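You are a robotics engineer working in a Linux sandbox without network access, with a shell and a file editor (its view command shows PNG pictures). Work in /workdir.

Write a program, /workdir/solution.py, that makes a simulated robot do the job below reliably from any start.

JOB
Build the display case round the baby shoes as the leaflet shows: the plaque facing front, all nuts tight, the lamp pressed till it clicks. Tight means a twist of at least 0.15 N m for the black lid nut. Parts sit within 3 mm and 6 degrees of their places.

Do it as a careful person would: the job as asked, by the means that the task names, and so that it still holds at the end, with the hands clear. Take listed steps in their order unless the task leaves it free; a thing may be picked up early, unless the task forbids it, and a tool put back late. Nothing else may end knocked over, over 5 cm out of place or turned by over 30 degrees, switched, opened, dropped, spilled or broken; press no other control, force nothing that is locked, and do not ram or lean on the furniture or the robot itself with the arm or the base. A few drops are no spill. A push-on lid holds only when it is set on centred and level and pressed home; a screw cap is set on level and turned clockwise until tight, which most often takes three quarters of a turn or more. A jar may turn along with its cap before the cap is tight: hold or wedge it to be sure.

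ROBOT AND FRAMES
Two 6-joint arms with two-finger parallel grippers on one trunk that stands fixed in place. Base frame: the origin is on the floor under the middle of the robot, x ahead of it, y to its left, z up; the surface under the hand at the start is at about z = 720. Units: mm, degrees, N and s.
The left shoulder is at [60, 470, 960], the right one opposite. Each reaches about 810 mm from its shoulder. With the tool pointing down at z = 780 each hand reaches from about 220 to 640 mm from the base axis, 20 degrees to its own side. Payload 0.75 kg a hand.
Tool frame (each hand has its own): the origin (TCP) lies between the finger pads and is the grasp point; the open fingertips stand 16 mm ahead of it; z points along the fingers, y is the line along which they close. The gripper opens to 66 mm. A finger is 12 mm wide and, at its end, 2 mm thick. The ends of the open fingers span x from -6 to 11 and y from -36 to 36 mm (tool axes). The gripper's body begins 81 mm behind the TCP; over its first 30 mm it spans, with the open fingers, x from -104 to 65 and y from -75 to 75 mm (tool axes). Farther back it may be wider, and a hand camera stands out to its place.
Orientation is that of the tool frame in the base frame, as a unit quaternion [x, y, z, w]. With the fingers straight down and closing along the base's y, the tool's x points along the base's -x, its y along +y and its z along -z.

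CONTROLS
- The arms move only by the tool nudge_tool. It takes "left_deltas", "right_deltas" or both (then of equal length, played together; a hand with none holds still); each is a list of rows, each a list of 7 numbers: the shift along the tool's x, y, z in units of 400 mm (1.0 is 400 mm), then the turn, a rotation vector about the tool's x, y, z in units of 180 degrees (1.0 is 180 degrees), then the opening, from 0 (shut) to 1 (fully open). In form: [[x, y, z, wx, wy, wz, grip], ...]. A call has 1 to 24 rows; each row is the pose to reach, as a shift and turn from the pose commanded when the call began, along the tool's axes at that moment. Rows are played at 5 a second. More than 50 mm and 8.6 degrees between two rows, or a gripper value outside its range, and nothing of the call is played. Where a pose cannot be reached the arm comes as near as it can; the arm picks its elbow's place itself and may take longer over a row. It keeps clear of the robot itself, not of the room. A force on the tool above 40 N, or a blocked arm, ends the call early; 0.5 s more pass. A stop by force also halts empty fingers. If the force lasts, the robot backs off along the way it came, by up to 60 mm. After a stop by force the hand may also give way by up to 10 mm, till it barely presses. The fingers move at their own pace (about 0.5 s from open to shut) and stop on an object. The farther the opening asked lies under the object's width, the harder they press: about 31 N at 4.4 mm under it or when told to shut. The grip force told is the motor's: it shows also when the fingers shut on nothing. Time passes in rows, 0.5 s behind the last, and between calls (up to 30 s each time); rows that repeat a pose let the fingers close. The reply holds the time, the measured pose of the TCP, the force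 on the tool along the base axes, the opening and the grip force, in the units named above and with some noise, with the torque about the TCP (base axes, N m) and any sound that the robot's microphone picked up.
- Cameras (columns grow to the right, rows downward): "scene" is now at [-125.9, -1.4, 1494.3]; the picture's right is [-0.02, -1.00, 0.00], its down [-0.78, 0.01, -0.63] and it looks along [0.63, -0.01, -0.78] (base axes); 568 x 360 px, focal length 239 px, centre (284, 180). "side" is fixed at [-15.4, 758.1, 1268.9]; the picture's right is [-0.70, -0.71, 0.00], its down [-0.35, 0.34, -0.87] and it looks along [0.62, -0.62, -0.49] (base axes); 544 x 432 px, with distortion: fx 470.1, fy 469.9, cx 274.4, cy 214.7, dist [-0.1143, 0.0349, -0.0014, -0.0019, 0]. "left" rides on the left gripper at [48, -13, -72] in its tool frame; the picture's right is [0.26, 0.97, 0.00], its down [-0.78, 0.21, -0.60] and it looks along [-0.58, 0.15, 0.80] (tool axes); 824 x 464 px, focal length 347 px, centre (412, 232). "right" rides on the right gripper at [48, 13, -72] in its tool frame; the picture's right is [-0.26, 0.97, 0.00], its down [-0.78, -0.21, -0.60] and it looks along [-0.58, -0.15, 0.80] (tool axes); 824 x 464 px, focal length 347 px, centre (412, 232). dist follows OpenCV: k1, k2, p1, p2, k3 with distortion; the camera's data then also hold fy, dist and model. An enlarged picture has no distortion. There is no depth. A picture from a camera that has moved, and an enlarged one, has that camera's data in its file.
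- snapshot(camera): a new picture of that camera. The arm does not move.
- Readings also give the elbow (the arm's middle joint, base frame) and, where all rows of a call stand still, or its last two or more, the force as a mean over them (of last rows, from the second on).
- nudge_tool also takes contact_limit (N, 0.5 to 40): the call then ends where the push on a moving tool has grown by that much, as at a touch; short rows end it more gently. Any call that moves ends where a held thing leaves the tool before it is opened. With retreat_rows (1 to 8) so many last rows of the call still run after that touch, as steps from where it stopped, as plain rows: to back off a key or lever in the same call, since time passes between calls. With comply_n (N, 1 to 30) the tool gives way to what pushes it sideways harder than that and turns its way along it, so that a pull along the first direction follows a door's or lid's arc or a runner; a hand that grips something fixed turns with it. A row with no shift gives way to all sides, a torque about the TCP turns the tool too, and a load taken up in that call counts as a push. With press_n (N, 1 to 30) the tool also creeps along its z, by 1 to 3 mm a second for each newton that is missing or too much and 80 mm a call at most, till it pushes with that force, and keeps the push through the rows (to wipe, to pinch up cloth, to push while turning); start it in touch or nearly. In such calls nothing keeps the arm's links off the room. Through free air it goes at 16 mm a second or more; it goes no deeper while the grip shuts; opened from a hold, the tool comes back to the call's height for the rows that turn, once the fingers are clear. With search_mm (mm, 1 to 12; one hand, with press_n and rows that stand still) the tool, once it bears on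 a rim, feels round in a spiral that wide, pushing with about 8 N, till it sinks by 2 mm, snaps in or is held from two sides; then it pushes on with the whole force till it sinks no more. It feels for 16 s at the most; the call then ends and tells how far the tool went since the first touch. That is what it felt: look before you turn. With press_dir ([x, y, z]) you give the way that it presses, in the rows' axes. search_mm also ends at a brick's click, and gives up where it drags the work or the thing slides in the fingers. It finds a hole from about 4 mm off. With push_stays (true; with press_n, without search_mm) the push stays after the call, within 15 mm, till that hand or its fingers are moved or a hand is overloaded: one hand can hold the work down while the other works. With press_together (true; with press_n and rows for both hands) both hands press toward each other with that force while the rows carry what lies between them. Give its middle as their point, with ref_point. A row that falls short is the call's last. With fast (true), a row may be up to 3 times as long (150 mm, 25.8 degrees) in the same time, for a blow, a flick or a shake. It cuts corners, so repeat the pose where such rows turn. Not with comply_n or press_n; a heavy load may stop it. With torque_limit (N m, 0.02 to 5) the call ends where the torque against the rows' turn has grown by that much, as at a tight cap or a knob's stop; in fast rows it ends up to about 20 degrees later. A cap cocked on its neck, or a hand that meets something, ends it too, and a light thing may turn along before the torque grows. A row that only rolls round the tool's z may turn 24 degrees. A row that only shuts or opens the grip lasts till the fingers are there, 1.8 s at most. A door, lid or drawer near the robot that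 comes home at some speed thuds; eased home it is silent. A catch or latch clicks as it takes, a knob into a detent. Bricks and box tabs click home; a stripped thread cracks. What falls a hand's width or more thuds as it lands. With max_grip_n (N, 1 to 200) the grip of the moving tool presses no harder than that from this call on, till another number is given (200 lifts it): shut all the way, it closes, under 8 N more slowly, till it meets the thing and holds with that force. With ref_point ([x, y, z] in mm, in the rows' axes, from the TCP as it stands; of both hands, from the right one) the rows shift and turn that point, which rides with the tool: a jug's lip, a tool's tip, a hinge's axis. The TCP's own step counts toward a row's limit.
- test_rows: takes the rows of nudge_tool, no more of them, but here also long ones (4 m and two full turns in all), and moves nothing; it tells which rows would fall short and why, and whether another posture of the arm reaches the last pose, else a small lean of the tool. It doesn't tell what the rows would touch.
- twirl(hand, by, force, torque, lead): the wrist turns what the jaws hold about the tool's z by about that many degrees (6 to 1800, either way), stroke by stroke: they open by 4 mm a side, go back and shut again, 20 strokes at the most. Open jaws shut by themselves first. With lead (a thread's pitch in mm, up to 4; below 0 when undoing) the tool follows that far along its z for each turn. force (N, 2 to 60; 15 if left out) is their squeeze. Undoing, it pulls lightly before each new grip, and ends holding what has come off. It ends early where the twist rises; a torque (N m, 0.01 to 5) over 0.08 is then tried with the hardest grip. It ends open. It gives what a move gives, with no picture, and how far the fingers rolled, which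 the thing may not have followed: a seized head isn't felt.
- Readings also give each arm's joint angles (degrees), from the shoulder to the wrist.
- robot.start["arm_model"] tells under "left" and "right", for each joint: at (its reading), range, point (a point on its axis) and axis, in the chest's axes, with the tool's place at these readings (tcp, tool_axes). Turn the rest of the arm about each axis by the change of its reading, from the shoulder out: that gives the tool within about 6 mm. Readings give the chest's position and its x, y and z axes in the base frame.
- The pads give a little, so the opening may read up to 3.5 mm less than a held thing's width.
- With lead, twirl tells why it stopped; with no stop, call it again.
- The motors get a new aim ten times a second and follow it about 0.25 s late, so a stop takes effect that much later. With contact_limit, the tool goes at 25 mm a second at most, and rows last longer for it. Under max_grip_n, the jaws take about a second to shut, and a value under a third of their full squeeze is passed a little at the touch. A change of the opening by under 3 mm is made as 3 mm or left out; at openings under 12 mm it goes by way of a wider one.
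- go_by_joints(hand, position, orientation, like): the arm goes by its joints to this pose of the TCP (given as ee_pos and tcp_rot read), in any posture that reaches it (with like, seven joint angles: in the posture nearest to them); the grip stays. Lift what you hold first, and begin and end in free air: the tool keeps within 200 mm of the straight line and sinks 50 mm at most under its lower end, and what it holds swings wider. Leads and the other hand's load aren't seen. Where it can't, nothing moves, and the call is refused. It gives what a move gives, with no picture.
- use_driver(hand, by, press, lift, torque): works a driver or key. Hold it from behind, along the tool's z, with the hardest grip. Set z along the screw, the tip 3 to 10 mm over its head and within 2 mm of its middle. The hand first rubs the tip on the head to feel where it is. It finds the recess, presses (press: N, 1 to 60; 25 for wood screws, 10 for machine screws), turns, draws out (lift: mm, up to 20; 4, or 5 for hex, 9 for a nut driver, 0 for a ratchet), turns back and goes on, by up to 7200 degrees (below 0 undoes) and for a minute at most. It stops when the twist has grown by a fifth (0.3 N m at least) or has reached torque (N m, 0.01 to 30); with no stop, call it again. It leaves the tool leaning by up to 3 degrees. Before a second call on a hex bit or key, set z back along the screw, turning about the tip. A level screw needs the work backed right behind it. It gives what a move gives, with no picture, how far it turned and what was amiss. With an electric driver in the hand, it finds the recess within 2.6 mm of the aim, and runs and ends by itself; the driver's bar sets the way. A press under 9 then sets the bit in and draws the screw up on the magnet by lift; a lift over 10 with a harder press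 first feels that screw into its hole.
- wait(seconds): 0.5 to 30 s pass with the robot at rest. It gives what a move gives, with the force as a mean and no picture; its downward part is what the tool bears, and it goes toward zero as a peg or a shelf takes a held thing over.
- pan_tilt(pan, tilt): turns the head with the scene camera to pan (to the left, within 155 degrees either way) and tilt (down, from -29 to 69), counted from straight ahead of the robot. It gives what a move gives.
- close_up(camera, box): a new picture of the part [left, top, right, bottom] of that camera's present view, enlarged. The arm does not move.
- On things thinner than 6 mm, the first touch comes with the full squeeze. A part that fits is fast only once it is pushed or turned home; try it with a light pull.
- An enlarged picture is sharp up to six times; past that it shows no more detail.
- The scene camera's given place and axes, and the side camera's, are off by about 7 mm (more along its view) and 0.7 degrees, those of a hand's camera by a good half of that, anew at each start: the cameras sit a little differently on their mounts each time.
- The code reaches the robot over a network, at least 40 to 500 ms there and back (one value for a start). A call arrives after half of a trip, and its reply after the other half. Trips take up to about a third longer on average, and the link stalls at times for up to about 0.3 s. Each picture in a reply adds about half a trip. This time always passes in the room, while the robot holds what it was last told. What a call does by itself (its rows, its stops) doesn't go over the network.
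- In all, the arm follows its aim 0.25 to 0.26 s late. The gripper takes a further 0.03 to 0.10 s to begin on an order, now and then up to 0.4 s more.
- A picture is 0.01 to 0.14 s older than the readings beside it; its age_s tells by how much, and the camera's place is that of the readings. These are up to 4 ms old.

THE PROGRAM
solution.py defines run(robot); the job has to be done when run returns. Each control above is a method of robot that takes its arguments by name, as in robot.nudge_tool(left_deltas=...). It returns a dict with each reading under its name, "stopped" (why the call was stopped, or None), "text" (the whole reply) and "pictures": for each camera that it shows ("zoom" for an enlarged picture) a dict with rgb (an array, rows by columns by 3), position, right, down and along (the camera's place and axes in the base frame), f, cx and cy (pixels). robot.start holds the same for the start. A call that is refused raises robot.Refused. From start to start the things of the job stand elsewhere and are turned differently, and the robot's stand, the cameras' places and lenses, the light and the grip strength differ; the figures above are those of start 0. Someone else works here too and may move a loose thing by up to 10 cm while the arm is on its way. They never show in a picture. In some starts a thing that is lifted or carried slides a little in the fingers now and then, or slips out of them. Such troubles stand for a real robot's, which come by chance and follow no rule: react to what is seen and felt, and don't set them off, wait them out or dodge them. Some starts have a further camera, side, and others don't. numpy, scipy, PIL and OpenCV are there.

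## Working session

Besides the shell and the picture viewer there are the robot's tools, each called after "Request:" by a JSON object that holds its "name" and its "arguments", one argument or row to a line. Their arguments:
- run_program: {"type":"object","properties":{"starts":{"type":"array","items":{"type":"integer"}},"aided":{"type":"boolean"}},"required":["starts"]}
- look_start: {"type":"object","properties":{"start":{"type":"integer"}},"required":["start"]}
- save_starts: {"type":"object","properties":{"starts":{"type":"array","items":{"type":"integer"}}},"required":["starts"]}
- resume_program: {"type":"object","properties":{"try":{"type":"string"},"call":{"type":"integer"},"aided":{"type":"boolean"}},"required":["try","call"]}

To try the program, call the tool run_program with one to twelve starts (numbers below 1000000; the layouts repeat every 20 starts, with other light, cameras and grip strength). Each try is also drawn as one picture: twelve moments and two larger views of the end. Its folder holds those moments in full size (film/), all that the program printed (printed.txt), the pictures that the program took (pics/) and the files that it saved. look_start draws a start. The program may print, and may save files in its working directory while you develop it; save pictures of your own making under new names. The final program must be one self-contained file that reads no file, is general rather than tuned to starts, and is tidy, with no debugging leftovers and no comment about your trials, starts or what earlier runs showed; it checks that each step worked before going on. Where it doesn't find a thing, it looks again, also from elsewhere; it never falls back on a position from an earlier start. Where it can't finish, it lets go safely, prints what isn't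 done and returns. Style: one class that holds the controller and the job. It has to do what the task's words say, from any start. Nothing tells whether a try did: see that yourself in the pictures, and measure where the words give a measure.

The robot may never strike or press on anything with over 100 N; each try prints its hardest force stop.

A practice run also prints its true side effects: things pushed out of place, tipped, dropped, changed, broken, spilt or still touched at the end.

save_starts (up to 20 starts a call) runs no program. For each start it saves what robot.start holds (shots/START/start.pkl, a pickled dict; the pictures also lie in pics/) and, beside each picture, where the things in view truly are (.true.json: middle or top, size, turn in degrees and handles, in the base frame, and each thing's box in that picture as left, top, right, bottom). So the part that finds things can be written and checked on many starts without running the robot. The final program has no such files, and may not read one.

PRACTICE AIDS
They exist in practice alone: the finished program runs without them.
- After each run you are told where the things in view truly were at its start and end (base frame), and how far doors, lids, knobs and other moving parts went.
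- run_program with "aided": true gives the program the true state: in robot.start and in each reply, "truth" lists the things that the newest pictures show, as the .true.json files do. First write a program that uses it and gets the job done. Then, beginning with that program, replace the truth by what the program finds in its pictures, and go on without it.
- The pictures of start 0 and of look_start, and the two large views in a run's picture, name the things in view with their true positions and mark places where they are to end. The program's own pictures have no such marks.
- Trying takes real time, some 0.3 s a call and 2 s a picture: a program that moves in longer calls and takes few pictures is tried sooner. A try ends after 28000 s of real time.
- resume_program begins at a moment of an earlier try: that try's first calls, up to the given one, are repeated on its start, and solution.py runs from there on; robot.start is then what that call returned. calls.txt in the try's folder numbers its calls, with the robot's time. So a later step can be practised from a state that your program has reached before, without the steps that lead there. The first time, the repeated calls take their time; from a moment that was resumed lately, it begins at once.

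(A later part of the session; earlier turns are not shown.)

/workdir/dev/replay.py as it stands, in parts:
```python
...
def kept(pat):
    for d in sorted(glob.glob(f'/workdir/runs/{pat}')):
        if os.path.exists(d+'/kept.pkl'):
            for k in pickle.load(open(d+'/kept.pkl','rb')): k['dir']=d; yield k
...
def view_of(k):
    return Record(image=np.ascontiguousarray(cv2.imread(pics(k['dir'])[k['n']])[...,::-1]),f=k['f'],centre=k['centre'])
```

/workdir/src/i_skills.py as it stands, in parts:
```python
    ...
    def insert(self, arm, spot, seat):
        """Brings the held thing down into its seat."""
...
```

```bash
cd /workdir && awk -F'[][ ]' '$2>=451 && $2<=632' runs/017_start205/log.txt | grep -vE "see (scene|left|right) (base|post)" | cut -c1-230 | head -170
```

```text
[451 t455]      see right green panel ok m0.86 n70 [ 0.   0.4 -2.8 -0.1 -1.6  0.3] sd [2.  0.3 1.5 0.2 1.5 0.2]
[451 t455]   seen True
[451 t455] released [ 0.4  1.4  0.2  0.2 -0.1  0. ]
[451 t455] PLAN short pane [  0. 105.   0.] right tilt -25.0 hold [-45.    0.   59.3] cost 5.13 pass 
[454 t464]      see right short pane ok m0.59 n55 [-0.4 -0.4  0.3 -0.3  0.   0.1] sd [0.3 0.1 1.2 0.1 0.3 0.2]
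[456 t466]      see right short pane ok m0.64 n72 [ 0.4  0.1 -0.2 -0.1 -0.  -0.1] sd [0.3 0.1 0.9 0.1 0.2 0.1]
[460 t470]   closed off [-1.3  0.3  1.2 -0.1 -0.1  0.2] gap 2.9 force 32.8
[462 t472]      see right short pane ok m0.77 n59 [-0.7  0.1 -2.1 -0.3  0.7 -0.1] sd [2.8 0.1 1.4 0.1 2.  0.3]
[464 t475]      see right short pane ok m0.72 n60 [ 0.1  0.2 -1.9  0.  -1.3 -0. ] sd [2.8 0.1 1.3 0.1 1.9 0.2]
[466 t479]      see left short pane ok m0.70 n81 [ 1.4 -0.8 -1.1  0.5  0.5  0.1] sd [0.6 0.2 1.8 0.1 0.6 0.1]
[468 t480]      see left short pane ok m0.71 n99 [-1.  -0.1 -0.1  0.1 -1.3 -0.1] sd [0.2 0.1 0.8 0.1 0.4 0.1]
[471 t484]   closed off [-0.4  0.4 -0.8 -0.2 -0.1  0.3] gap 2.9 force 32.6
[475 t490]      see left short pane ok m0.75 n65 [-1.   0.5  0.5  0.  -1.9  0. ] sd [0.9 0.2 1.  0.1 1.2 0.2]
[480 t504]      see left short pane ok m0.79 n62 [-3.3  0.2 -1.9 -0.5 -0.3  0.2] sd [0.8 0.1 0.9 0.1 1.1 0.2]
[483 t506]      see left short pane ok m0.78 n62 [ 1.7  0.2 -2.7 -0.4 -1.4 -0. ] sd [0.7 0.1 0.9 0.1 1.  0.2]
[483 t506]   watch (array([ 29.2, 260.6, 101.2]), array([383.2, -71.9, 926.6]))
[485 t511]      see right short pane ok m0.58 n85 [ 3.   1.3 -0.7 -0.   0.3  0.1] sd [0.1 0.4 0.1 0.2 0.1 0.3]
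[487 t512]      see right short pane ok m0.51 n147 [ 0.3  3.2 -5.6  2.4  0.1 -0.6] sd [0.1 0.2 0.1 0.2 0.1 0.3]
[489 t512]      see left short pane ok m0.67 n64 [-1.1  1.3  2.1 -0.  -1.8  0.3] sd [0.8 0.2 1.  0.1 1.2 0.2]
[493 t515]      see right short pane ok m0.50 n143 [ 6.5  3.3  3.5  4.  -4.9  1.7] sd [0.1 0.2 0.1 0.3 0.1 0.3]
[495 t515]      see left short pane ok m0.52 n62 [ 0.  -1.9 -2.7 -0.2  3.2 -0.5] sd [0.9 0.1 1.2 0.1 1.5 0.2]
[495 t515]   hop 0 aim [0. 0.] landed [-5.9 -2.2  7.5] F [0.7, -1.3, 1.9] grip [-4.1  0.3 -0.7 -4.2 -5.1 -3.7]
[499 t519]      see right short pane ok m0.42 n135 [ 5.2 -1.1 -0.6  0.5 -4.5  0. ] sd [0.1 0.2 0.1 0.2 0.1 0.2]
[501 t519]      see left short pane ok m0.48 n65 [ 0.5 -0.4 -0.  -0.2  0.2 -0. ] sd [1.  0.1 1.2 0.1 1.4 0.1]
[501 t519]   hop 1 aim [0. 0.] landed [-5.9  1.4  3.3] F [-0.4, -0.3, 1.7] grip [-3.7 -0.1 -1.3 -4.4 -9.7 -3.5]
[505 t522]      see right short pane ok m0.43 n131 [ 5.  -2.1 -0.7  0.1 -4.4 -0. ] sd [0.1 0.2 0.1 0.2 0.1 0.2]
[506 t522]      see scene short pane ok m0.71 n11 [ 2.1  0.3 -4.1 -0.2 -0.3 -0. ] sd [2.2 0.5 2.2 0.2 1.8 0.2]
[507 t522]      see left short pane ok m0.43 n67 [-0.5 -0.2  1.3  0.   0.7 -0.1] sd [1.1 0.1 1.1 0.1 1.3 0.1]
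[507 t522]   hop 2 aim [0. 0.] landed [-6.6  0.5  4. ] F [-0.7, -0.6, 2.3] grip [ -3.3  -0.3  -1.8  -4.5 -13.8  -3.3]
[511 t525]      see right short pane ok m0.43 n129 [ 5.9 -1.5 -0.4  0.3 -4.5  0.4] sd [0.1 0.2 0.1 0.2 0.1 0.2]
[512 t525]      see scene short pane ok m0.56 n22 [-0.7  0.4 -0.8 -0.1 -1.5 -0.2] sd [2.1 0.4 2.2 0.2 1.6 0.2]
[513 t525]      see left short pane ok m0.39 n69 [-0.3 -0.  -1.3 -0.   0.5 -0.1] sd [1.2 0.1 1.1 0.1 1.3 0.1]
[513 t525]   hop 3 aim [0. 0.] landed [-6.3 -0.7  4. ] F [0.9, -1.1, 2.0] grip [ -3.1  -0.5  -2.4  -4.7 -18.3  -3.2]
[517 t529]      see right short pane ok m0.43 n129 [ 5.2 -0.4 -1.6  0.6 -4.3  0.1] sd [0.1 0.2 0.1 0.2 0.1 0.2]
[518 t529]      see scene short pane ok m0.60 n24 [ 0.5  0.  -1.1 -0.1  0.3  0.1] sd [2.1 0.4 2.2 0.2 1.  0.2]
[519 t529]      see left short pane ok m0.49 n70 [-0.4 -0.  -0.5 -0.   2.  -0.2] sd [1.1 0.1 1.  0.1 1.2 0.1]
[519 t529]   hop 4 aim [0. 0.] landed [-5.5  0.9  3.4] F [-0.2, 2.0, 1.4] grip [ -3.   -0.5  -2.7  -4.9 -22.6  -3.1]
[523 t532]      see right short pane ok m0.41 n129 [ 5.7  0.4 -0.9  0.4 -4.4  0.1] sd [0.1 0.2 0.1 0.2 0.1 0.2]
[524 t532]      see scene short pane ok m0.54 n25 [ 0.9 -0.6  0.4  0.1  2.8  0.2] sd [2.  0.4 2.2 0.2 0.9 0.2]
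[525 t532]      see left short pane ok m0.52 n70 [ 1.2 -0.1 -0.2 -0.   3.5 -0.4] sd [1.2 0.1 1.  0.1 1.2 0.1]
[525 t532]   hop 5 aim [0. 0.] landed [-5.5  1.1  3.1] F [0.2, 0.5, 2.0] grip [ -3.2  -0.6  -3.   -5.2 -27.2  -3. ]
[529 t535]      see right short pane ok m0.42 n127 [ 5.6 -0.5 -1.3  0.3 -4.5  0.1] sd [0.1 0.2 0.1 0.2 0.1 0.2]
[530 t535]      see scene short pane ok m0.59 n29 [ 0.3 -0.5  0.5 -0.1  1.9  0.2] sd [2.  0.4 2.1 0.2 0.9 0.2]
[531 t535]      see left short pane ok m0.59 n69 [-10.9  -1.1   2.6  -1.2  15.5  -1.3] sd [1.3 0.2 1.2 0.1 1.8 0.2]
[531 t535]   hop 6 aim [0. 0.] landed [ 7.2  3.4 -6.4] F [-1.3, 0.8, 2.7] grip [ -4.8  -0.8  -4.6  -5.  -18.7  -1.7]
[535 t539]      see right short pane ok m0.39 n131 [ 3.6 -0.3  4.5  0.3 -0.3  0.5] sd [0.1 0.2 0.1 0.2 0.1 0.3]
[536 t539]      see scene short pane ok m0.67 n19 [ 1.8 -0.  -2.7 -0.1  0.7  0.1] sd [2.2 0.4 2.2 0.2 1.6 0.2]
[537 t539]      see left short pane ok m0.47 n69 [-1.8 -0.2 -1.7 -0.   2.5 -0. ] sd [1.  0.1 1.  0.1 1.2 0.1]
[537 t539]   hop 0 aim [-0.  0.] landed [-4.5  0.4  4.4] F [-1.5, 3.2, -1.4] grip [ -3.4  -1.5  -9.9  -4.8 -19.   -2. ]
[541 t542]      see right short pane ok m0.41 n127 [ 3.3 -0.4  5.3  0.9 -0.6  1.8] sd [0.1 0.2 0.1 0.3 0.1 0.4]
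[542 t542]      see scene short pane ok m0.68 n18 [ 6.5  0.4 -1.9 -0.  -7.2 -1.4] sd [3.1 0.8 3.  0.5 2.9 0.5]
[543 t542]      see left short pane ok m0.48 n73 [-2.4 -1.7 -4.9 -1.6  6.1 -0.9] sd [1.  0.2 1.1 0.1 1.4 0.2]
[543 t542]   hop 1 aim [-0.  0.] landed [-9.   0.1 -1.7] F [-2.2, 2.9, -2.2] grip [ -5.3  -2.4 -15.9  -4.9 -21.6  -1.2]
[545 t544]      see right short pane NO m0.31 n120 [11.2 -0.5 -5.9 -0.3 -5.7  1.2] sd [0.1 0.3 0.1 0.2 0.2 0.4]
[546 t544]      see scene short pane ok m0.70 n18 [-2.   0.8 -4.6  0.1  3.9  0. ] sd [3.3 0.8 3.2 0.6 3.3 0.5]
[547 t544]      see left short pane ok m0.55 n60 [-5.4 -0.7 -2.8 -0.7  5.3 -0.4] sd [1.4 0.2 1.3 0.1 1.9 0.2]
[547 t544]   lower 59.34 [ 0.1  1.5 54.4  0.9 -7.5 -0.2] F [-0.6, 1.1, 3.0]
[549 t545]      see right short pane ok m0.32 n131 [-2.7 -0.1 -3.9 -0.2 -2.6  0. ] sd [0.1 0.2 0.1 0.2 0.1 0.2]
[550 t545]      see scene short pane NO m0.51 n12 [-4.1 -0.   2.8  0.3  4.1  0.5] sd [3.7 1.  3.1 0.7 3.9 0.5]
[551 t545]      see left short pane ok m0.54 n60 [-0.4 -0.5  2.4 -0.3  1.2  0.1] sd [1.2 0.1 1.  0.1 1.4 0.2]
[551 t545]   lower 46.97 [ 4.7 -0.9 53.2 -0.1  1.4  0.1] F [-5.7, 3.9, 5.3]
[553 t547]      see right short pane ok m0.33 n136 [-1.   1.3  0.3 -0.1 -0.4 -0. ] sd [0.1 0.2 0.1 0.2 0.1 0.2]
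[554 t547]      see scene short pane ok m0.48 n18 [ 0.1 -0.2  0.5 -0.  -0.3  0.1] sd [2.1 0.4 2.2 0.2 1.7 0.2]
[555 t547]      see left short pane ok m0.52 n57 [ 1.5  0.1 -0.5 -0.3  1.7 -0.3] sd [1.2 0.1 1.  0.1 1.3 0.2]
[555 t547]   lower 41.97 [ 4.1  0.1 49.3  0.2 -0.6  0.1] F [-1.1, 2.0, 6.3]
[557 t549]      see right short pane ok m0.40 n115 [-1.6  2.1 -9.2  1.6 -3.   0.6] sd [0.1 0.2 0.1 0.2 0.1 0.3]
[558 t549]      see scene short pane ok m0.53 n16 [ 1.7 -0.1 -2.4 -0.   0.6  0.1] sd [2.2 0.5 2.2 0.3 1.7 0.3]
[559 t549]      see left short pane ok m0.38 n47 [-0.9 -0.5  0.4 -0.2  1.2 -0.4] sd [1.7 0.2 1.4 0.1 1.7 0.2]
[559 t549]   lower 34.6 [ 4.3 -0.1 31.6 -1.4  1.9  0.3] F [-2.3, 0.7, 7.2]
[561 t550]      see right short pane ok m0.42 n122 [ 0.4  0.1  2.3 -0.1 -0.9  0.2] sd [0.1 0.2 0.1 0.1 0.1 0.2]
[562 t550]      see scene short pane NO m0.53 n15 [-3.5 -0.2  0.9 -0.5  0.8 -0.3] sd [3.3 0.9 3.  0.7 3.6 0.5]
[563 t550]      see left short pane ok m0.42 n47 [ 0.7  0.1 -0.4  0.3 -1.5  0.2] sd [1.7 0.2 1.3 0.1 1.6 0.1]
[563 t550]   lower 22.24 [ 3.3  1.3 29.6 -0.2  0.2  0.6] F [0.2, 0.6, 5.5]
[565 t552]      see right short pane ok m0.38 n76 [ 1.2  0.3 -0.7 -0.2 -0.8 -0.1] sd [0.2 0.2 0.1 0.1 0.2 0.2]
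[566 t552]      see scene short pane NO m0.54 n11 [ 2.8  0.  -1.  -0.  -3.  -0.3] sd [3.1 1.1 3.1 0.9 3.7 0.5]
[567 t552]      see left short pane ok m0.45 n63 [ 6.6  1.  -1.9  0.9 -7.   1.1] sd [1.5 0.2 1.8 0.1 1.7 0.2]
[567 t552]   lower 17.24 [-1.5 -0.1 20.2 -0.9  6.7  1.6] F [-1.7, 0.9, 6.7]
[569 t554]      see right short pane ok m0.62 n97 [-1.8  2.8 -0.2  0.1 -0.4 -0.5] sd [0.1 0.2 0.1 0.1 0.1 0.2]
[570 t554]      see scene short pane ok m0.54 n16 [ 0.7  0.2 -1.5 -0.  -1.7 -0.2] sd [2.1 0.4 2.4 0.2 1.6 0.2]
[571 t554]      see left short pane ok m0.62 n40 [-3.4  1.5 -3.9  2.1  2.7 -2.1] sd [2.7 0.3 1.9 0.2 3.2 0.1]
[571 t554]   lower 9.87 [ 4.6  1.3  8.4 -1.9 -2.3 -1.8] F [-0.1, 1.8, 3.4]
[573 t556]      see right short pane ok m0.58 n96 [-1.2  3.3  7.9  0.6 -0.9 -0.3] sd [0.1 0.2 0.1 0.2 0.1 0.2]
[574 t556]      see scene short pane NO m0.70 n9 [ 2.9  1.1 -1.7  0.8 -3.4 -0.6] sd [3.4 0.6 3.4 0.3 3.8 0.6]
[575 t556]      see left short pane ok m0.51 n42 [-8.  -1.3  7.3 -0.1 10.5  0.8] sd [5.5 0.2 1.6 0.1 4.  0.2]
[575 t556]   lower -2.5 [ 5.6  4.1 15.8  0.2 -9.3  1.1] F [-4.2, 11.1, 9.8]
[577 t558]      see right short pane ok m0.59 n103 [-0.8  3.7  4.4  1.2 -1.9 -1.1] sd [0.1 0.2 0.1 0.2 0.1 0.3]
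[578 t558]      see scene short pane NO m0.94 n4 [ 5.9  0.2 -2.8 -0.2 -5.8 -0.7] sd [4.4 1.  3.8 0.9 3.7 0.6]
[579 t558]      see left short pane ok m0.46 n49 [-7.7 -1.4  8.  -0.6  9.3  1.9] sd [5.3 0.2 1.4 0.1 3.8 0.2]
[579 t558]   lower -7.5 [ 5.8  3.8 16.6 -0.1 -8.5  1.6] F [-11.7, 14.1, 19.5]
[581 t561]      see right short pane ok m0.47 n129 [ 5.2 -0.7 -4.7  0.1 -0.1  0.6] sd [0.1 0.2 0.1 0.2 0.1 0.3]
[583 t561]      see left short pane ok m0.57 n64 [ 8.3 -1.5 -1.6 -0.2 -9.   1.7] sd [1.5 0.2 1.6 0.1 2.1 0.1]
[587 t565]      see right short pane ok m0.49 n130 [ 7.1  2.   4.2  0.5 -4.5 -0.1] sd [0.1 0.2 0.1 0.2 0.1 0.3]
[588 t565]      see scene short pane ok m0.59 n17 [-0.3  0.2 -0.9 -0.3 -1.  -0.1] sd [2.1 0.5 2.3 0.2 1.3 0.3]
[589 t565]      see left short pane ok m0.49 n66 [ 1.  -0.3 -0.9  0.   0.1  0.3] sd [1.2 0.1 1.2 0.1 1.5 0.1]
[589 t565]   hop 0 aim [0. 0.] landed [-7.  -1.1  7.9] F [0.4, -1.1, 1.3] grip [ -1.7  -4.3  -5.   -7.2 -23.9  -6.3]
[593 t568]      see right short pane ok m0.41 n127 [ 5.3 -0.6 -0.6  0.2 -4.4  0.1] sd [0.1 0.2 0.1 0.2 0.1 0.2]
[594 t568]      see scene short pane ok m0.54 n19 [-2.   0.8 -0.4 -0.  -0.3 -0.3] sd [2.1 0.4 2.2 0.2 1.1 0.2]
[595 t568]      see left short pane ok m0.56 n68 [ 4.9 -0.1 -9.1  0.6 -4.5  1.8] sd [1.4 0.2 0.9 0.1 1.3 0.1]
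[595 t568]   hop 1 aim [0. 0.] landed [-10.3   0.4   2.4] F [-1.5, 3.7, 1.1] grip [ -6.1  -3.6  -3.   -7.  -33.   -7.4]
[599 t571]      see right short pane ok m0.40 n117 [ 4.4 -0.9  4.  -0.2 -0.1  0.3] sd [0.1 0.2 0.1 0.2 0.1 0.3]
[600 t571]      see scene short pane ok m0.62 n18 [ 4.1  0.2 -3.4 -0.5 -4.  -1. ] sd [2.9 0.6 3.  0.3 1.3 0.5]
[601 t571]      see left short pane ok m0.47 n65 [-2.6 -0.9 -2.3 -0.3  1.4 -0.5] sd [1.6 0.2 0.7 0.1 1.4 0.1]
[601 t571]   hop 0 aim [0. 0.] landed [-7.2 -0.6 -1.8] F [-1.0, 0.5, -4.4] grip [ -7.5  -4.1  -6.6  -7.6 -35.9  -5.8]
[603 t573]      see right short pane ok m0.35 n126 [-4.2  3.1  3.  -0.2  2.   0.3] sd [0.1 0.2 0.1 0.2 0.1 0.2]
[604 t573]      see scene short pane ok m0.48 n18 [-0.2 -0.3  1.6 -0.1 -0.8  0.1] sd [2.1 0.4 2.3 0.2 1.7 0.2]
[605 t573]      see left short pane ok m0.49 n65 [-0.2  0.   3.8 -0.1 -0.6 -0.4] sd [1.9 0.2 1.2 0.1 1.6 0.1]
[605 t573]   lower 59.28 [ 4.2 -2.1 60.9  0.1 -2.1 -0.1] F [-2.0, 4.7, 1.5]
[607 t575]      see right short pane ok m0.48 n103 [  2.9   1.9 -12.7   0.9  -0.3   0.6] sd [0.1 0.3 0.2 0.2 0.1 0.3]
[608 t575]      see scene short pane ok m0.65 n15 [ 0.1 -0.1 -0.3 -0.2 -2.  -0. ] sd [2.1 0.5 2.3 0.2 1.7 0.3]
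[609 t575]      see left short pane ok m0.58 n44 [-0.7 -0.  -0.5 -0.3 -1.1 -0.1] sd [1.6 0.3 1.2 0.2 1.8 0.1]
[609 t575]   lower 46.92 [-3.  -0.2 31.7 -0.4  0.2  0.6] F [-0.3, -0.3, 2.2]
[611 t576]      see right short pane ok m0.37 n95 [-0.2 -0.4 -1.4 -0.   0.1  0.1] sd [0.1 0.2 0.1 0.2 0.2 0.2]
[612 t576]      see scene short pane NO m0.64 n10 [ 1.6 -0.4 -0.6 -0.5 -2.  -0.1] sd [3.4 1.  3.3 0.8 3.9 0.5]
[613 t576]      see left short pane ok m0.60 n39 [-1.   0.   0.2 -0.2 -0.8  0.2] sd [1.5 0.2 1.1 0.2 1.8 0.1]
[613 t576]   lower 34.57 [-0.3  0.4 31.   0.4  0.1  0.2] F [0.0, -1.3, -4.1]
[615 t578]      see right short pane ok m0.60 n97 [-4.   1.1 -5.7  0.2 -0.7  1.3] sd [0.1 0.2 0.1 0.2 0.1 0.3]
[616 t578]      see scene short pane NO m0.72 n5 [ 6.7 -0.1 -3.2  0.  -4.8  0.3] sd [3.4 1.2 3.4 1.  3.9 0.6]
[617 t578]      see left short pane ok m0.67 n31 [-0.4  0.2 -0.1 -0.2  0.4  0.3] sd [1.6 0.3 1.2 0.3 1.8 0.2]
[617 t578]   lower 22.21 [ 4.5 -0.2 12.3  0.4  0.7  1.2] F [-0.6, 1.9, 0.9]
[619 t579]      see right short pane ok m0.58 n98 [-3.   2.5  2.5  2.4 -0.4  0.7] sd [0.1 0.2 0.1 0.2 0.1 0.3]
[620 t579]      see scene short pane NO m0.65 n10 [-5.1  0.1  1.2 -0.1  3.2 -0.2] sd [4.3 1.2 3.2 1.  4.2 0.7]
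[621 t579]      see left short pane ok m0.66 n34 [-0.1 -0.2 -0.5 -0.   0.9  0.3] sd [1.6 0.3 1.1 0.3 1.8 0.1]
[621 t579]   lower 9.86 [ 4.5 -2.3 12.5 -2.6  0.5  1.1] F [1.9, -4.4, -3.2]
[623 t581]      see right short pane ok m0.40 n69 [-3.2  0.7  1.3  0.2  3.6 -0. ] sd [0.1 0.3 0.2 0.2 0.1 0.3]
[624 t581]      see scene short pane NO m0.49 n11 [-0.8 -1.  -0.3 -1.1  0.3  0. ] sd [3.6 0.7 3.4 0.4 4.5 0.6]
[625 t581]      see left short pane ok m0.63 n32 [ 0.1 -0.3 -0.2  0.2  0.6  0.5] sd [1.5 0.3 1.1 0.2 1.8 0.1]
[625 t581]   lower -2.5 [ 2.7 -1.1 -0.3 -0.5 -3.7  0.1] F [-0.5, 2.7, 5.3]
[625 t581] seated [ 2.7 -1.1 -0.3 -0.5 -3.7  0.1]
[630 t586]      see right short pane ok m0.31 n80 [ 0.9  1.4  1.   0.3 -0.5  0.4] sd [0.1 0.4 0.3 0.2 0.4 0.8]
[631 t586]      see scene short pane NO m0.37 n17 [-0.5 -0.1  0.3 -0.2 -0.  -0. ] sd [2.1 0.4 2.6 0.2 1.9 0.4]
[632 t586]      see left short pane ok m0.45 n58 [ 0.7 -0.1 -1.   0.1 -0.2  0.8] sd [1.6 0.2 1.1 0.1 1.8 0.1]
[632 t586]   seen True
[632 t586] released [ 2.3 -1.7  0.1 -0.8 -2.8  1.2]
[632 t586] PLAN short pane [   0. -105.    0.] right tilt 0.0 hold [ 0.  0. 57.] cost 0.19  
```

```bash
cd /workdir && python3 dev/sheet.py /tmp/a.jpg runs/017_start205 485 487 489 493 495 630 -c 2 -s 1
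```

```text
(no output)
```

View /tmp/a.jpg

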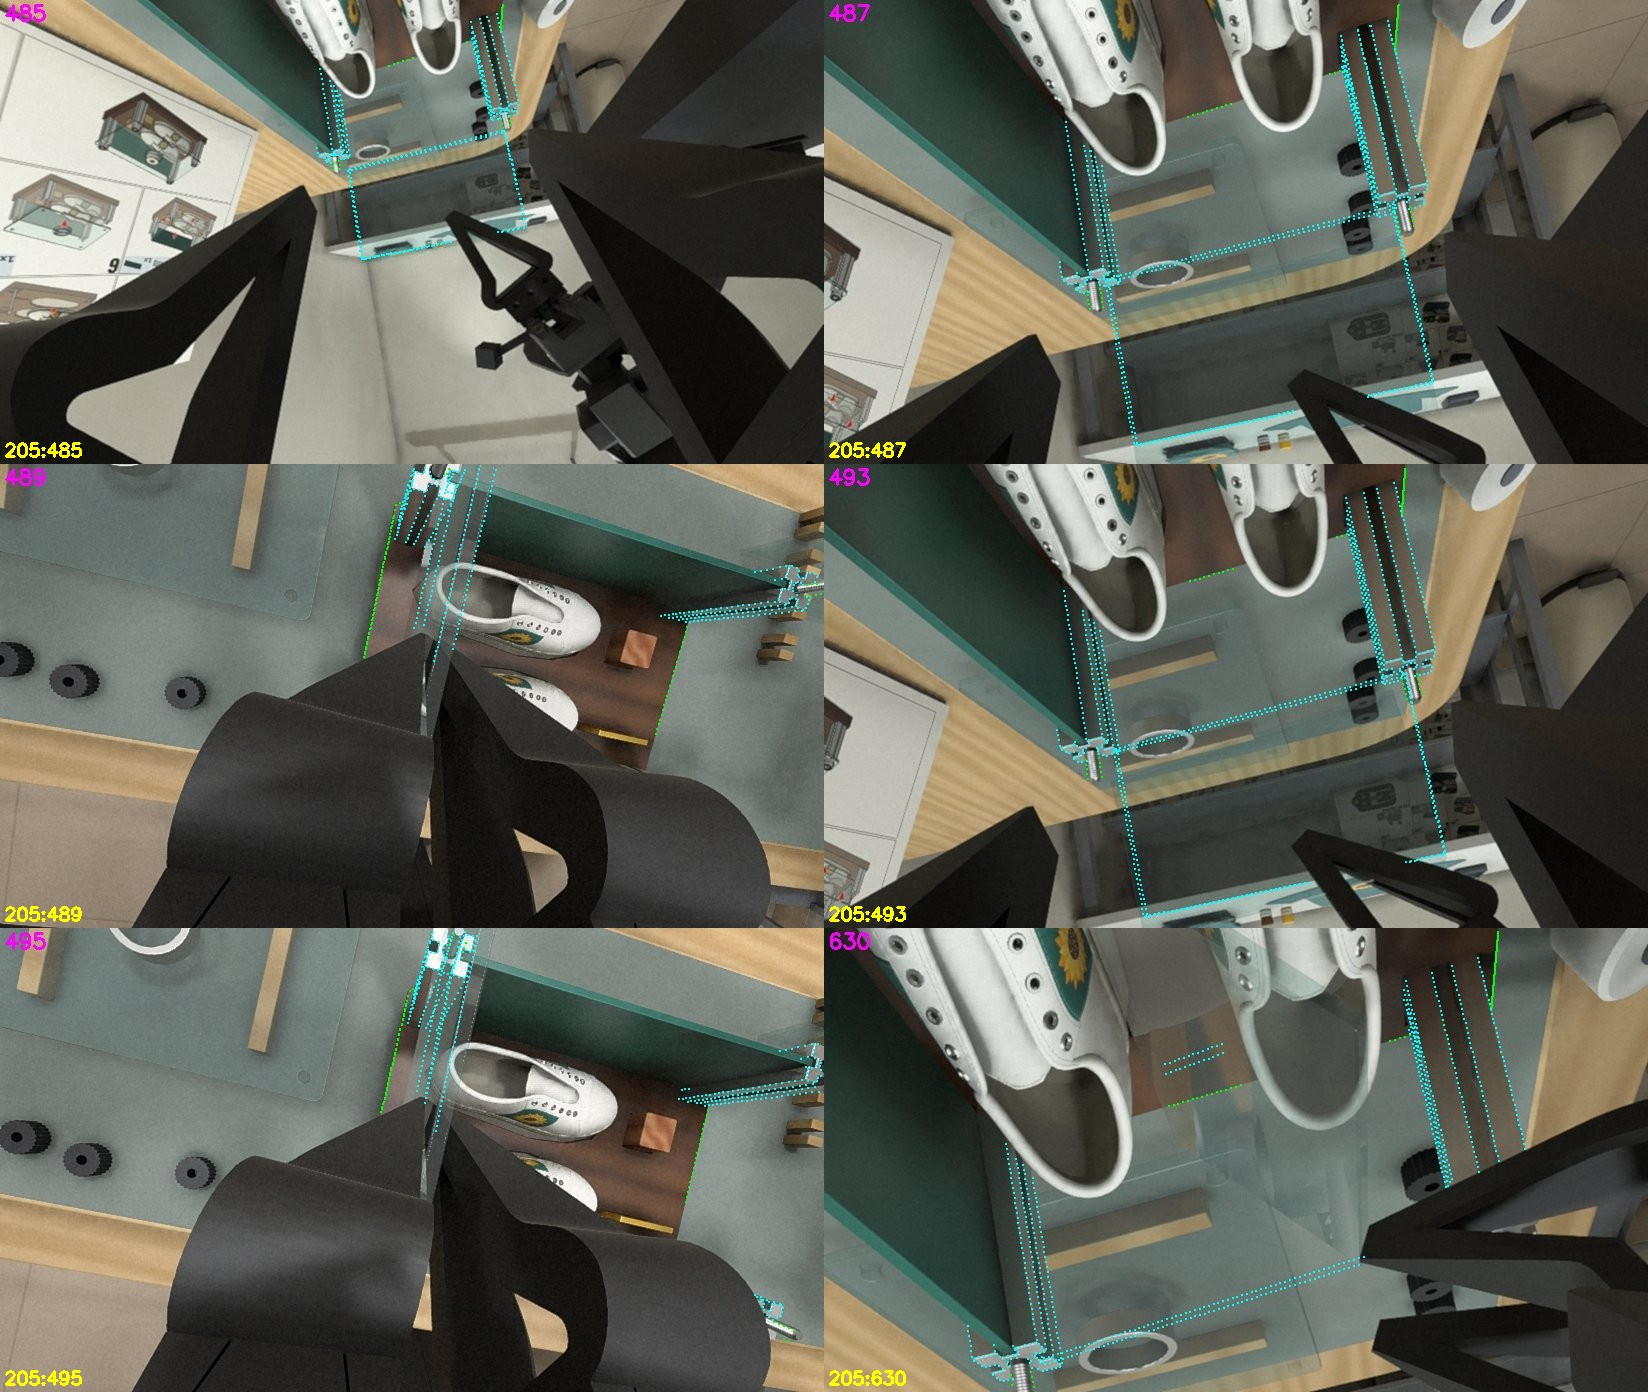

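```bash
cd /workdir && awk -F'[][ ]' '$2>=177 && $2<=200' runs/017_start203/log.txt | grep -vE "see (scene|left|right) (base)" | cut -c1-330; sed -n 183,190p runs/017_start203/calls.txt | cut -c1-300; awk -F'[][ ]' '$2>=184 && $2<=196' runs/017_start218/log.txt | grep -vE "see (scene|left|right) (base)" | cut -c1-330;  sed -n 190,196p runs/017_start218/calls.txt | cut -c1-300; grep -h "closed off" runs/017_*/log.txt | awk '{print $(NF-2), $NF}' | sort -n | awk '{printf "%s/%s ", $1,$2}'
```

```text
[177 t244]      see right post ok m0.90 n104 [ 1.  -0.4 -1.1  0.  -0.1  0.7] sd [0.2 0.2 0.4 0.2 0.2 0.2]
[177 t244]   seen True
[177 t244] released [-0.3 -0.2 -1.  -0.1  0.1  0. ]
[177 t244] PLAN post [ 70.  105.   -4.5] left tilt -30.0 hold [ 0.   0.  72.5] cost 2.03  
[181 t256]      see left post ok m0.88 n118 [ 0.7  0.3 -3.2  0.2  0.3 -0.1] sd [0.3 0.2 0.6 0.1 0.2 0.3]
[183 t258]      see left post ok m0.89 n116 [-0.   0.  -0.9  0.1  0.2  0.1] sd [0.2 0.2 0.3 0.1 0.1 0.2]
[186 t262]   closed off [ 0.2 -0.3 -0.7  0.   0.   0. ] gap 19.4 force 25.5
[187 t264]    CALL nudge_tool {} stopped stopped in row 5 (left hand): the held thing left the tool; the commanded pose is now the measured one left joints allow a turn about the tool's z of: [40.0, -300.0] | stopped in row 5 (left hand): the held thing left the tool; the commanded pose is now the measured one
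[187 t264] SETBACK the post slipped out of the fingers
[198 t273] found post [143.7  91.  -22. ] scene 0.81 103.22
[198 t273] PLAN post [ 70.  105.   -4.5] left tilt -30.0 hold [ 0.   0.  72.5] cost 1.93  
183 257.7 s snapshot
184 259.2 s nudge_tool
185 260.3 s nudge_tool
186 261.8 s nudge_tool
187 263.9 s nudge_tool
188 265.4 s nudge_tool
189 266.4 s go_by_joints
190 271.3 s nudge_tool
[187 t243]      see left post ok m0.89 n121 [ 1.3  0.4 -3.1  0.1  0.2 -0.7] sd [0.2 0.2 0.6 0.1 0.2 0.3]
[189 t245]      see left post ok m0.93 n114 [ 0.2 -0.4 -1.4 -0.6 -0.1  0. ] sd [0.2 0.2 0.4 0.1 0.1 0.2]
[193 t250]   closed off [ 1.3  1.  -1.3 -0.2  0.1 -0.1] gap 19.4 force 24.6
[194 t252]    CALL nudge_tool {} stopped stopped in row 5 (left hand): the held thing left the tool; the commanded pose is now the measured one left joints allow a turn about the tool's z of: [40.0, -300.0] | stopped in row 5 (left hand): the held thing left the tool; the commanded pose is now the measured one
[194 t252] SETBACK the post slipped out of the fingers
190 246.4 s nudge_tool
191 247.6 s nudge_tool
192 248.5 s nudge_tool
193 249.7 s nudge_tool
194 251.7 s nudge_tool
195 253.2 s nudge_tool
196 254.0 s go_by_joints
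2.7/33.1 2.8/30.7 2.8/31.1 2.8/31.2 2.8/32.8 2.8/33.0 2.8/33.1 2.8/33.1 2.8/33.2 2.8/33.2 2.8/33.3 2.9/24.4 2.9/24.8 2.9/24.9 2.9/25.1 2.9/25.2 2.9/25.3 2.9/25.5 2.9/25.7 2.9/25.8 2.9/26.0 2.9/26.3 2.9/32.6 2.9/32.7 2.9/32.8 2.9/32.8 2.9/32.9 2.9/32.9 2.9/32.9 2.9/33.0 2.9/33.0 2.9/33.1 2.9/33.2 2.9/33.3 2.9/33.4 2.9/33.4 3.0/32.7 3.1/24.7 3.1/25.0 3.1/25.1 3.1/32.9 3.1/33.1 3.1/33.7 3.2/26.1 3.2/26.3 3.2/26.5 3.2/31.0 3.2/31.2 3.2/32.7 3.2/32.9 3.2/33.0 3.2/33.2 3.2/33.4 3.2/33.5 3.4/25.3 4.1/33.3 19.1/32.8 19.2/24.7 19.2/24.8 19.2/31.1 19.2/31.4 19.2/32.4 19.2/32.7 19.2/32.8 19.2/32.8 19.2/32.8 19.2/32.8 19.2/33.0 19.2/33.0 19.2/33.1 19.2/33.4 19.4/24.6 19.4/25.2 19.4/25.3 19.4/25.5 19.4/25.9 19.4/26.0 19.4/26.1 19.4/26.2 19.4/30.4 19.4/31.2 19.4/32.4 19.4/32.5 19.4/32.8 19.4/33.0 19.4/33.2 19.4/33.3 19.4/33.4 20.0/31.0 20.0/32.5 20.0/32.9 20.0/32.9 20.1/32.9 20.2/24.8 20.2/25.9 20.2/32.6 20.2/32.7 20.2/32.8 20.2/33.0 20.4/33.0 20.4/33.1 20.5/26.2 20.5/32.8 20.5/33.0 20.6/31.0 20.6/31.1 20.6/33.0 20.7/33.1 20.8/30.8 20.8/31.1 20.8/32.7 20.8/32.9 20.8/33.2 20.8/33.8 20.9/24.6 20.9/25.0 20.9/25.0 20.9/25.8 20.9/26.1 20.9/32.3 22.7/32.8 22.8/31.0 22.8/33.3 22.8/33.7 23.0/25.4 23.0/25.8 23.0/33.1 27.0/32.7 27.0/33.1 27.2/32.5 36.0/33.1 36.2/30.9 36.2/32.8 36.2/33.5 36.4/32.9 36.4/33.4 36.5/25.1 36.7/26.2 40.5/32.8 41.3/33.0 41.6/32.9 42.4/32.4 42.5/33.1 42.8/30.8 42.8/32.7 42.8/32.8 42.8/33.0 42.8/33.1 43.2/31.0 43.2/32.8 43.2/33.4 43.2/33.4 45.6/25.0 45.6/25.5 45.6/33.4 45.7/25.3 45.7/33.3 46.1/25.9 46.3/25.1 47.0/32.7 47.0/33.2 47.2/31.4 47.2/32.9 47.3/32.8 47.5/25.8 
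```

```bash
cd /workdir && awk -F'[][ ]' '$2>=325 && $2<=395' runs/017_start203/log.txt | grep -vE "see (scene|left|right) (base|post)" | cut -c1-200
```

```text
[325 t464]   seen True
[325 t464] released [-0.3 -0.1 -1.4 -0.2  0.2  0.1]
[325 t464] PLAN green panel [70.  0.  0.] right tilt -30.0 hold [-15.    0.   59.5] cost 4.26  
[327 t470]      see right green panel ok m0.79 n75 [ 0.3  0.3 -1.8  0.3  0.  -0. ] sd [1.  0.1 1.2 0.1 0.3 0.1]
[329 t472]      see right green panel ok m0.81 n105 [-0.3 -0.1  0.1  0.   0.3 -0.1] sd [0.6 0.1 0.9 0.1 0.3 0. ]
[333 t477]   closed off [ 0.3 -0.3 -0.2 -0.  -0.1  0.4] gap 3.2 force 26.5
[335 t479]      see right green panel ok m0.81 n56 [-0.9  0.1 -2.  -0.2  1.6 -0.5] sd [2.8 0.1 0.9 0.1 1.8 0.2]
[337 t483]      see scene green panel ok m0.90 n56 [ 0.1 -1.   1.9 -0.2 -0.9  0. ] sd [0.2 0.8 0.8 0.2 0.3 0.3]
[338 t483]      see right green panel ok m0.84 n54 [ 0.1  0.3 -4.2 -0.1 -1.6  0.2] sd [2.  0.1 0.9 0.1 1.2 0.2]
[340 t485]      see scene green panel ok m0.94 n57 [ 0.2 -0.5 -0.4 -0.1  0.   0. ] sd [0.2 0.8 0.8 0.1 0.2 0.2]
[341 t485]      see right green panel ok m0.83 n53 [ 0.1  0.2 -4.2 -0.  -1.   0.1] sd [2.  0.1 0.9 0.1 1.1 0.1]
[341 t485]   watch (array([-16.9, 225.6,  19.2]), array([396.2,   7. , 867.2]))
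[343 t490]      see left green panel ok m0.96 n43 [ 0.1 -1.1 -0.1  0.2  0.  -0. ] sd [0.2 0.3 0.1 0.2 0.1 0.2]
[345 t492]      see left green panel ok m0.96 n60 [-0.1 -0.8 -0.3  0.1 -0.   0. ] sd [0.2 0.3 0.1 0.2 0.  0.2]
[346 t492]      see scene green panel ok m0.96 n49 [ 0.1 -0.1 -0.2 -0.1 -0.  -0. ] sd [0.2 0.8 0.8 0.1 0.1 0.1]
[347 t492]      see right green panel ok m0.78 n52 [ 0.1  0.3 -5.2 -0.  -1.2  0.1] sd [2.  0.1 0.9 0.1 1.  0.1]
[351 t496]      see left green panel ok m0.96 n60 [ 0.3 -0.5 -1.  -0.   0.  -0. ] sd [0.2 0.3 0.1 0.2 0.1 0.2]
[352 t496]      see scene green panel ok m0.95 n49 [-0.3  0.   0.2 -0.1 -0.   0.1] sd [0.2 0.8 0.8 0.2 0.1 0.1]
[353 t496]      see right green panel ok m0.82 n54 [ 0.   0.3 -5.1  0.1 -1.   0.1] sd [2.  0.1 0.9 0.1 1.1 0.1]
[353 t496]   hop 0 aim [-0.  0.] landed [ 0.4 -0.8  0.8] F [-2.8, -1.2, 0.7] grip [ 0.4 -0.5 -2.4 -0.3  0.1 -0.1]
[357 t500]      see left green panel ok m0.97 n61 [ 0.7 -1.  -0.4  0.  -0.1 -0. ] sd [0.2 0.3 0.1 0.2 0.1 0.2]
[358 t500]      see scene green panel ok m0.94 n49 [-0.4 -0.1  0.5 -0.1 -0.   0. ] sd [0.2 0.8 0.8 0.2 0.1 0.1]
[359 t500]      see right green panel ok m0.83 n53 [ 0.   0.3 -5.1  0.1 -0.9  0.1] sd [2.  0.1 0.9 0.1 1.1 0.1]
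[359 t500]   hop 0 aim [0. 0.] landed [ 0.2 -0.2  0.7] F [-9.9, -8.4, -0.9] grip [ 0.4 -0.5 -2.4 -0.3  0.2 -0.2]
[361 t503]      see left green panel ok m0.95 n65 [ 0.8 -0.1 -0.3  0.  -0.1  0. ] sd [0.2 0.2 0.1 0.2 0.1 0.2]
[362 t503]      see scene green panel ok m0.88 n49 [-0.3 -0.3  0.1 -0.1 -0.   0. ] sd [0.2 0.9 0.9 0.1 0.1 0.1]
[363 t503]      see right green panel ok m0.78 n54 [ 0.   0.3 -5.3  0.1 -0.7  0.1] sd [2.  0.1 0.9 0.1 1.1 0.1]
[363 t503]   lower 58.25 [ 0.7 -0.1 58.1  0.3  0.1  0.1] F [-7.4, -4.9, 0.5]
[365 t505]      see left green panel ok m0.96 n68 [ 0.6  0.3 -1.  -0.   0.2  0. ] sd [0.2 0.2 0.1 0.2 0.1 0.2]
[366 t505]      see scene green panel ok m0.95 n47 [-0.5 -0.9 -0.9 -0.1 -0.2 -0. ] sd [0.2 0.9 0.9 0.1 0.1 0.1]
[367 t505]      see right green panel ok m0.76 n57 [ 0.1  0.1 -3.2  0.1 -2.1  0. ] sd [2.  0.1 0.9 0.1 1.1 0.1]
[367 t505]   lower 46.1 [-0.  -0.7 43.   0.1 -0.1  0.1] F [-4.1, -3.7, 0.8]
[369 t508]      see left green panel ok m0.94 n78 [ 0.8  0.5  0.6 -0.   0.   0.1] sd [0.1 0.2 0.  0.2 0.1 0.2]
[370 t508]      see scene green panel ok m0.94 n45 [-0.2 -1.4 -0.6  0.  -0.1 -0. ] sd [0.2 1.  1.  0.1 0.1 0.1]
[371 t508]      see right green panel ok m0.73 n57 [ 0.1 -0.  -3.3  0.  -2.  -0. ] sd [2.  0.1 0.9 0.1 1.1 0.1]
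[371 t508]   lower 33.95 [ 0.1  0.1 33.8  0.2  0.   0.1] F [2.2, 2.0, 1.4]
[373 t510]      see left green panel ok m0.94 n78 [ 0.6  0.3 -0.3  0.1  0.2  0. ] sd [0.1 0.2 0.  0.2 0.1 0.2]
[374 t510]      see scene green panel ok m0.90 n42 [-0.3 -1.2 -0.6  0.  -0.1  0. ] sd [0.2 1.  1.1 0.1 0.1 0.1]
[375 t510]      see right green panel ok m0.71 n57 [ 0.1 -0.  -1.5  0.1 -3.3 -0. ] sd [2.  0.1 0.8 0.1 1.1 0.1]
[375 t510]   lower 21.8 [-0.3  0.7 20.5  0.1  0.   0. ] F [-1.5, -1.2, 0.6]
[377 t513]      see left green panel ok m0.85 n82 [ 0.5  0.3 -0.   0.2  0.1  0.1] sd [0.1 0.2 0.  0.2 0.  0.2]
[378 t513]      see scene green panel ok m0.80 n32 [ 0.1  0.9  1.7  0.1  0.  -0. ] sd [0.2 1.1 1.2 0.2 0.1 0.1]
[379 t513]      see right green panel ok m0.74 n55 [ 0.1  0.  -4.4 -0.1 -1.7  0. ] sd [2.  0.1 0.9 0.1 1.2 0.1]
[379 t513]   lower 9.65 [-0.2  1.5 10.   0.1  0.1  0. ] F [0.9, 1.1, 1.7]
[381 t515]      see left green panel ok m0.81 n72 [-0.3  4.1 -0.1  4.1  0.3  0. ] sd [3.  1.  0.1 0.7 0.1 1. ]
[382 t515]      see scene green panel ok m0.85 n20 [ 0.1  0.9 -0.1  0.6  0.  -0.3] sd [3.  1.3 1.2 0.4 0.2 0.3]
[383 t515]      see right green panel ok m0.93 n40 [-20.8  -0.2  -9.4  -0.9  17.4   0.6] sd [5.  1.2 1.8 0.9 2.9 0.1]
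[383 t515]   lower -2.5 [ -2.8  -8.2  -7.6 -16.5   3.9   1. ] F [4.4, 2.0, 4.8]
[383 t515] seated [ -2.8  -8.2  -7.6 -16.5   3.9   1. ]
[388 t522]      see left green panel NO m0.16 n87 [ 0.8 -0.8 -1.1 -0.4  0.3  1.8] sd [0.4 1.  0.2 0.8 0.1 0.8]
[389 t522]      see scene green panel NO m0.16 n25 [-0.8 -0.9 -0.2  0.1 -0.1  0.4] sd [0.7 1.3 1.2 0.8 0.6 0.7]
[390 t522]      see right green panel ok m0.85 n62 [ 1.2  0.4 -8.6 -0.5 -3.  -0.2] sd [1.3 0.8 1.6 0.6 1.4 0.1]
[390 t522]   seen True
[390 t522] released [ -3.7  -8.7  -9.  -15.8   3.5   0.8]
[390 t522] SETBACK the green panel does not sit in its place
[392 t526] PLAN green panel [70.  0.  0.] right tilt -45.0 hold [-15.   0.  60.] cost 4.77  
[395 t532]      see right green panel ok m0.82 n45 [-0.6  0.1 -1.1  0.  -0.5  0.4] sd [0.9 0.8 0.9 0.6 0.6 0.1]
```

```bash
cd /workdir && ls runs/017_start205/pics | sed -n 1,10p; ls runs/017_start205/pics | grep -E "^0?48[5-9]"; python3 - <<'E'
import cv2,glob,numpy as np
f=glob.glob('runs/017_start205/pics/*487*.png')+glob.glob('runs/017_start205/pics/*487*.jpg');print(f)
E
```

```text
000_left.json
000_left.png
000_right.json
000_right.png
000_scene.json
000_scene.png
000_side.json
000_side.png
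002_scene.json
002_scene.png
485_right.json
485_right.png
[]
```

```bash
cd /workdir && ls runs/017_start205/pics | wc -l; ls runs/017_start205/pics | grep -E "^4[789]" | tr '\n' ' '; du -sh runs; df -h /workdir | tail -1; cat dev/sheet.py; ls dev
```

```text
960
470_zoom.json 470_zoom.png 471_zoom.json 471_zoom.png 472_right.json 472_right.png 475_zoom.json 475_zoom.png 476_zoom.json 476_zoom.png 477_right.json 477_right.png 479_zoom.json 479_zoom.png 480_zoom.json 480_zoom.png 481_right.json 481_right.png 483_zoom.json 483_zoom.png 484_zoom.json 484_zoom.png 485_right.json 485_right.png 490_zoom.json 490_zoom.png 491_zoom.json 491_zoom.png 492_right.json 492_right.png 495_right.json 495_right.png 497_right.json 497_right.png 4.2G	runs
/dev/vda        252G  6.4G   75G   8% /
"""python3 dev/sheet.py out.jpg run_dir n1 n2 ... [-c cols] [-s scale] [-r] (raw pics)"""
import sys,cv2,numpy as np,glob,os
a=sys.argv[1:]; cols=2; sc=1.0; raw=False; crop=None
if '-c' in a: i=a.index('-c'); cols=int(a[i+1]); del a[i:i+2]
if '-s' in a: i=a.index('-s'); sc=float(a[i+1]); del a[i:i+2]
if '-x' in a: i=a.index('-x'); crop=list(map(int,a[i+1].split(','))); del a[i:i+2]
if '-r' in a: raw=True; a.remove('-r')
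out=a[0]; d=None; ims=[]
for t in a[1:]:
    if not t.isdigit(): d=glob.glob(t+'*')[0] if not os.path.isdir(t) else t; continue
    f=f'{d}/ov/{int(t):04d}.jpg'
    if raw or not os.path.exists(f): f=sorted(glob.glob(f'{d}/pics/{int(t):03d}_*.png')+glob.glob(f'{d}/pics/{int(t):04d}_*.png'))[0]
    im=cv2.imread(f)
    if crop: im=im[crop[1]:crop[3],crop[0]:crop[2]]
    im=cv2.resize(im,None,fx=sc,fy=sc,interpolation=cv2.INTER_CUBIC); cv2.putText(im,d[-3:]+':'+t,(4,im.shape[0]-8),0,.6,(0,255,255),2); ims.append(im)
h=max(i.shape[0] for i in ims); w=max(i.shape[1] for i in ims)
ims=[np.pad(i,((0,h-i.shape[0]),(0,w-i.shape[1]),(0,0))) for i in ims]
while len(ims)%cols: ims.append(np.zeros_like(ims[0]))
cv2.imwrite(out,np.vstack([np.hstack(ims[i:i+cols]) for i in range(0,len(ims),cols)]),[1,90])
ctl.py
fake.py
hops.py
log.py
mv.py
ovw.py
r1.py
r2.py
r3.py
replay.py
sheet.py
stiff.py
sub.py
test_plan.py
test_survey.py
test_survey2.py
```

```bash
cd /workdir && cat dev/replay.py; cat runs/017_start205/pics/470_zoom.json | head -30; head -20 runs/017_start205/calls.txt
```

```text
import glob,pickle,collections,sys,json,os
exec(compile(''.join(open(f).read() for f in sorted(glob.glob('/workdir/src/[a-e]_*.py'))),'sol','exec'))
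np.set_printoptions(precision=1,suppress=True,linewidth=200)
KINDS={k.name:k for k in (BASE,SHOE,POST,LID,MAT,SHORT_PANE,LONG_PANE,PANEL,PLAQUE,CUBE,NUT,LAMP)}
def kept(pat):
    for d in sorted(glob.glob(f'/workdir/runs/{pat}')):
        if os.path.exists(d+'/kept.pkl'):
            for k in pickle.load(open(d+'/kept.pkl','rb')): k['dir']=d; yield k
@functools.cache
def pics(d):
    calls=[int(l.split()[0]) for l in open(d+'/calls.txt') if l.split()[-1] in('snapshot','close_up')]
    files=sorted((f for f in glob.glob(d+'/pics/*.png') if not os.path.basename(f).startswith('000')),key=lambda f:int(os.path.basename(f).split('_')[0]))
    return dict(zip(calls,files))
def view_of(k):
    return Record(image=np.ascontiguousarray(cv2.imread(pics(k['dir'])[k['n']])[...,::-1]),f=k['f'],centre=k['centre'])
{"position": [258.9, 38.2, 1009.7], "right": [0.0264, 0.9935, -0.1109], "down": [0.4106, 0.0904, 0.9073], "along": [0.9114, -0.0694, -0.4056], "f": 935.6, "cx": 390.3, "cy": 583.0, "age_s": 0.031}1 1.2 s pan_tilt
2 1.3 s snapshot
3 3.3 s go_by_joints
4 5.4 s go_by_joints
5 5.5 s snapshot
6 5.5 s close_up
7 5.6 s close_up
8 5.7 s close_up
9 5.8 s close_up
10 5.8 s close_up
11 5.9 s close_up
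12 15.1 s nudge_tool
13 15.1 s snapshot
14 17.6 s nudge_tool
15 17.6 s snapshot
16 21.6 s nudge_tool
17 21.6 s snapshot
18 26.8 s nudge_tool
19 28.9 s nudge_tool
20 29.0 s snapshot
```

```bash
cd /workdir && cat > /tmp/p1.py <<'E'
import sys; sys.path.insert(0,'/workdir/dev')
from replay import *
ims=[]
for d,n in (('205',487),('205',652),('205',717),('203',497),('212',None),('213',None)):
    ks=[k for k in kept('017_start'+d) if 'pane' in k['name'] and k['held'] and (k['n']==n or n is None and k['cam']!='scene' and k['f']>500)]
    if not ks:
        ks=[k for k in kept('017_start'+d) if 'pane' in k['name'] and k['held'] and k['n']>=n and k['cam']!='scene' and k['f']>400]
    k=ks[0]; print(d,k['n'],k['name'],k['f'],k['match'])
    ims.append(view_of(k).image[...,::-1])
cv2.imwrite('/tmp/a.png',np.vstack([np.hstack(ims[i:i+2]) for i in (0,2,4)]))
E
python3 /tmp/p1.py
```

```text
205 487 short pane 631.4 0.5098744313691729
205 652 short pane 346.7 0.6320096729163803
205 717 long pane 346.7 0.7062580468886186
203 497 short pane 627.8 0.5847495894446708
212 363 green panel 517.4 0.9193935325247862
213 316 green panel 681.2 0.8280016498919229
```

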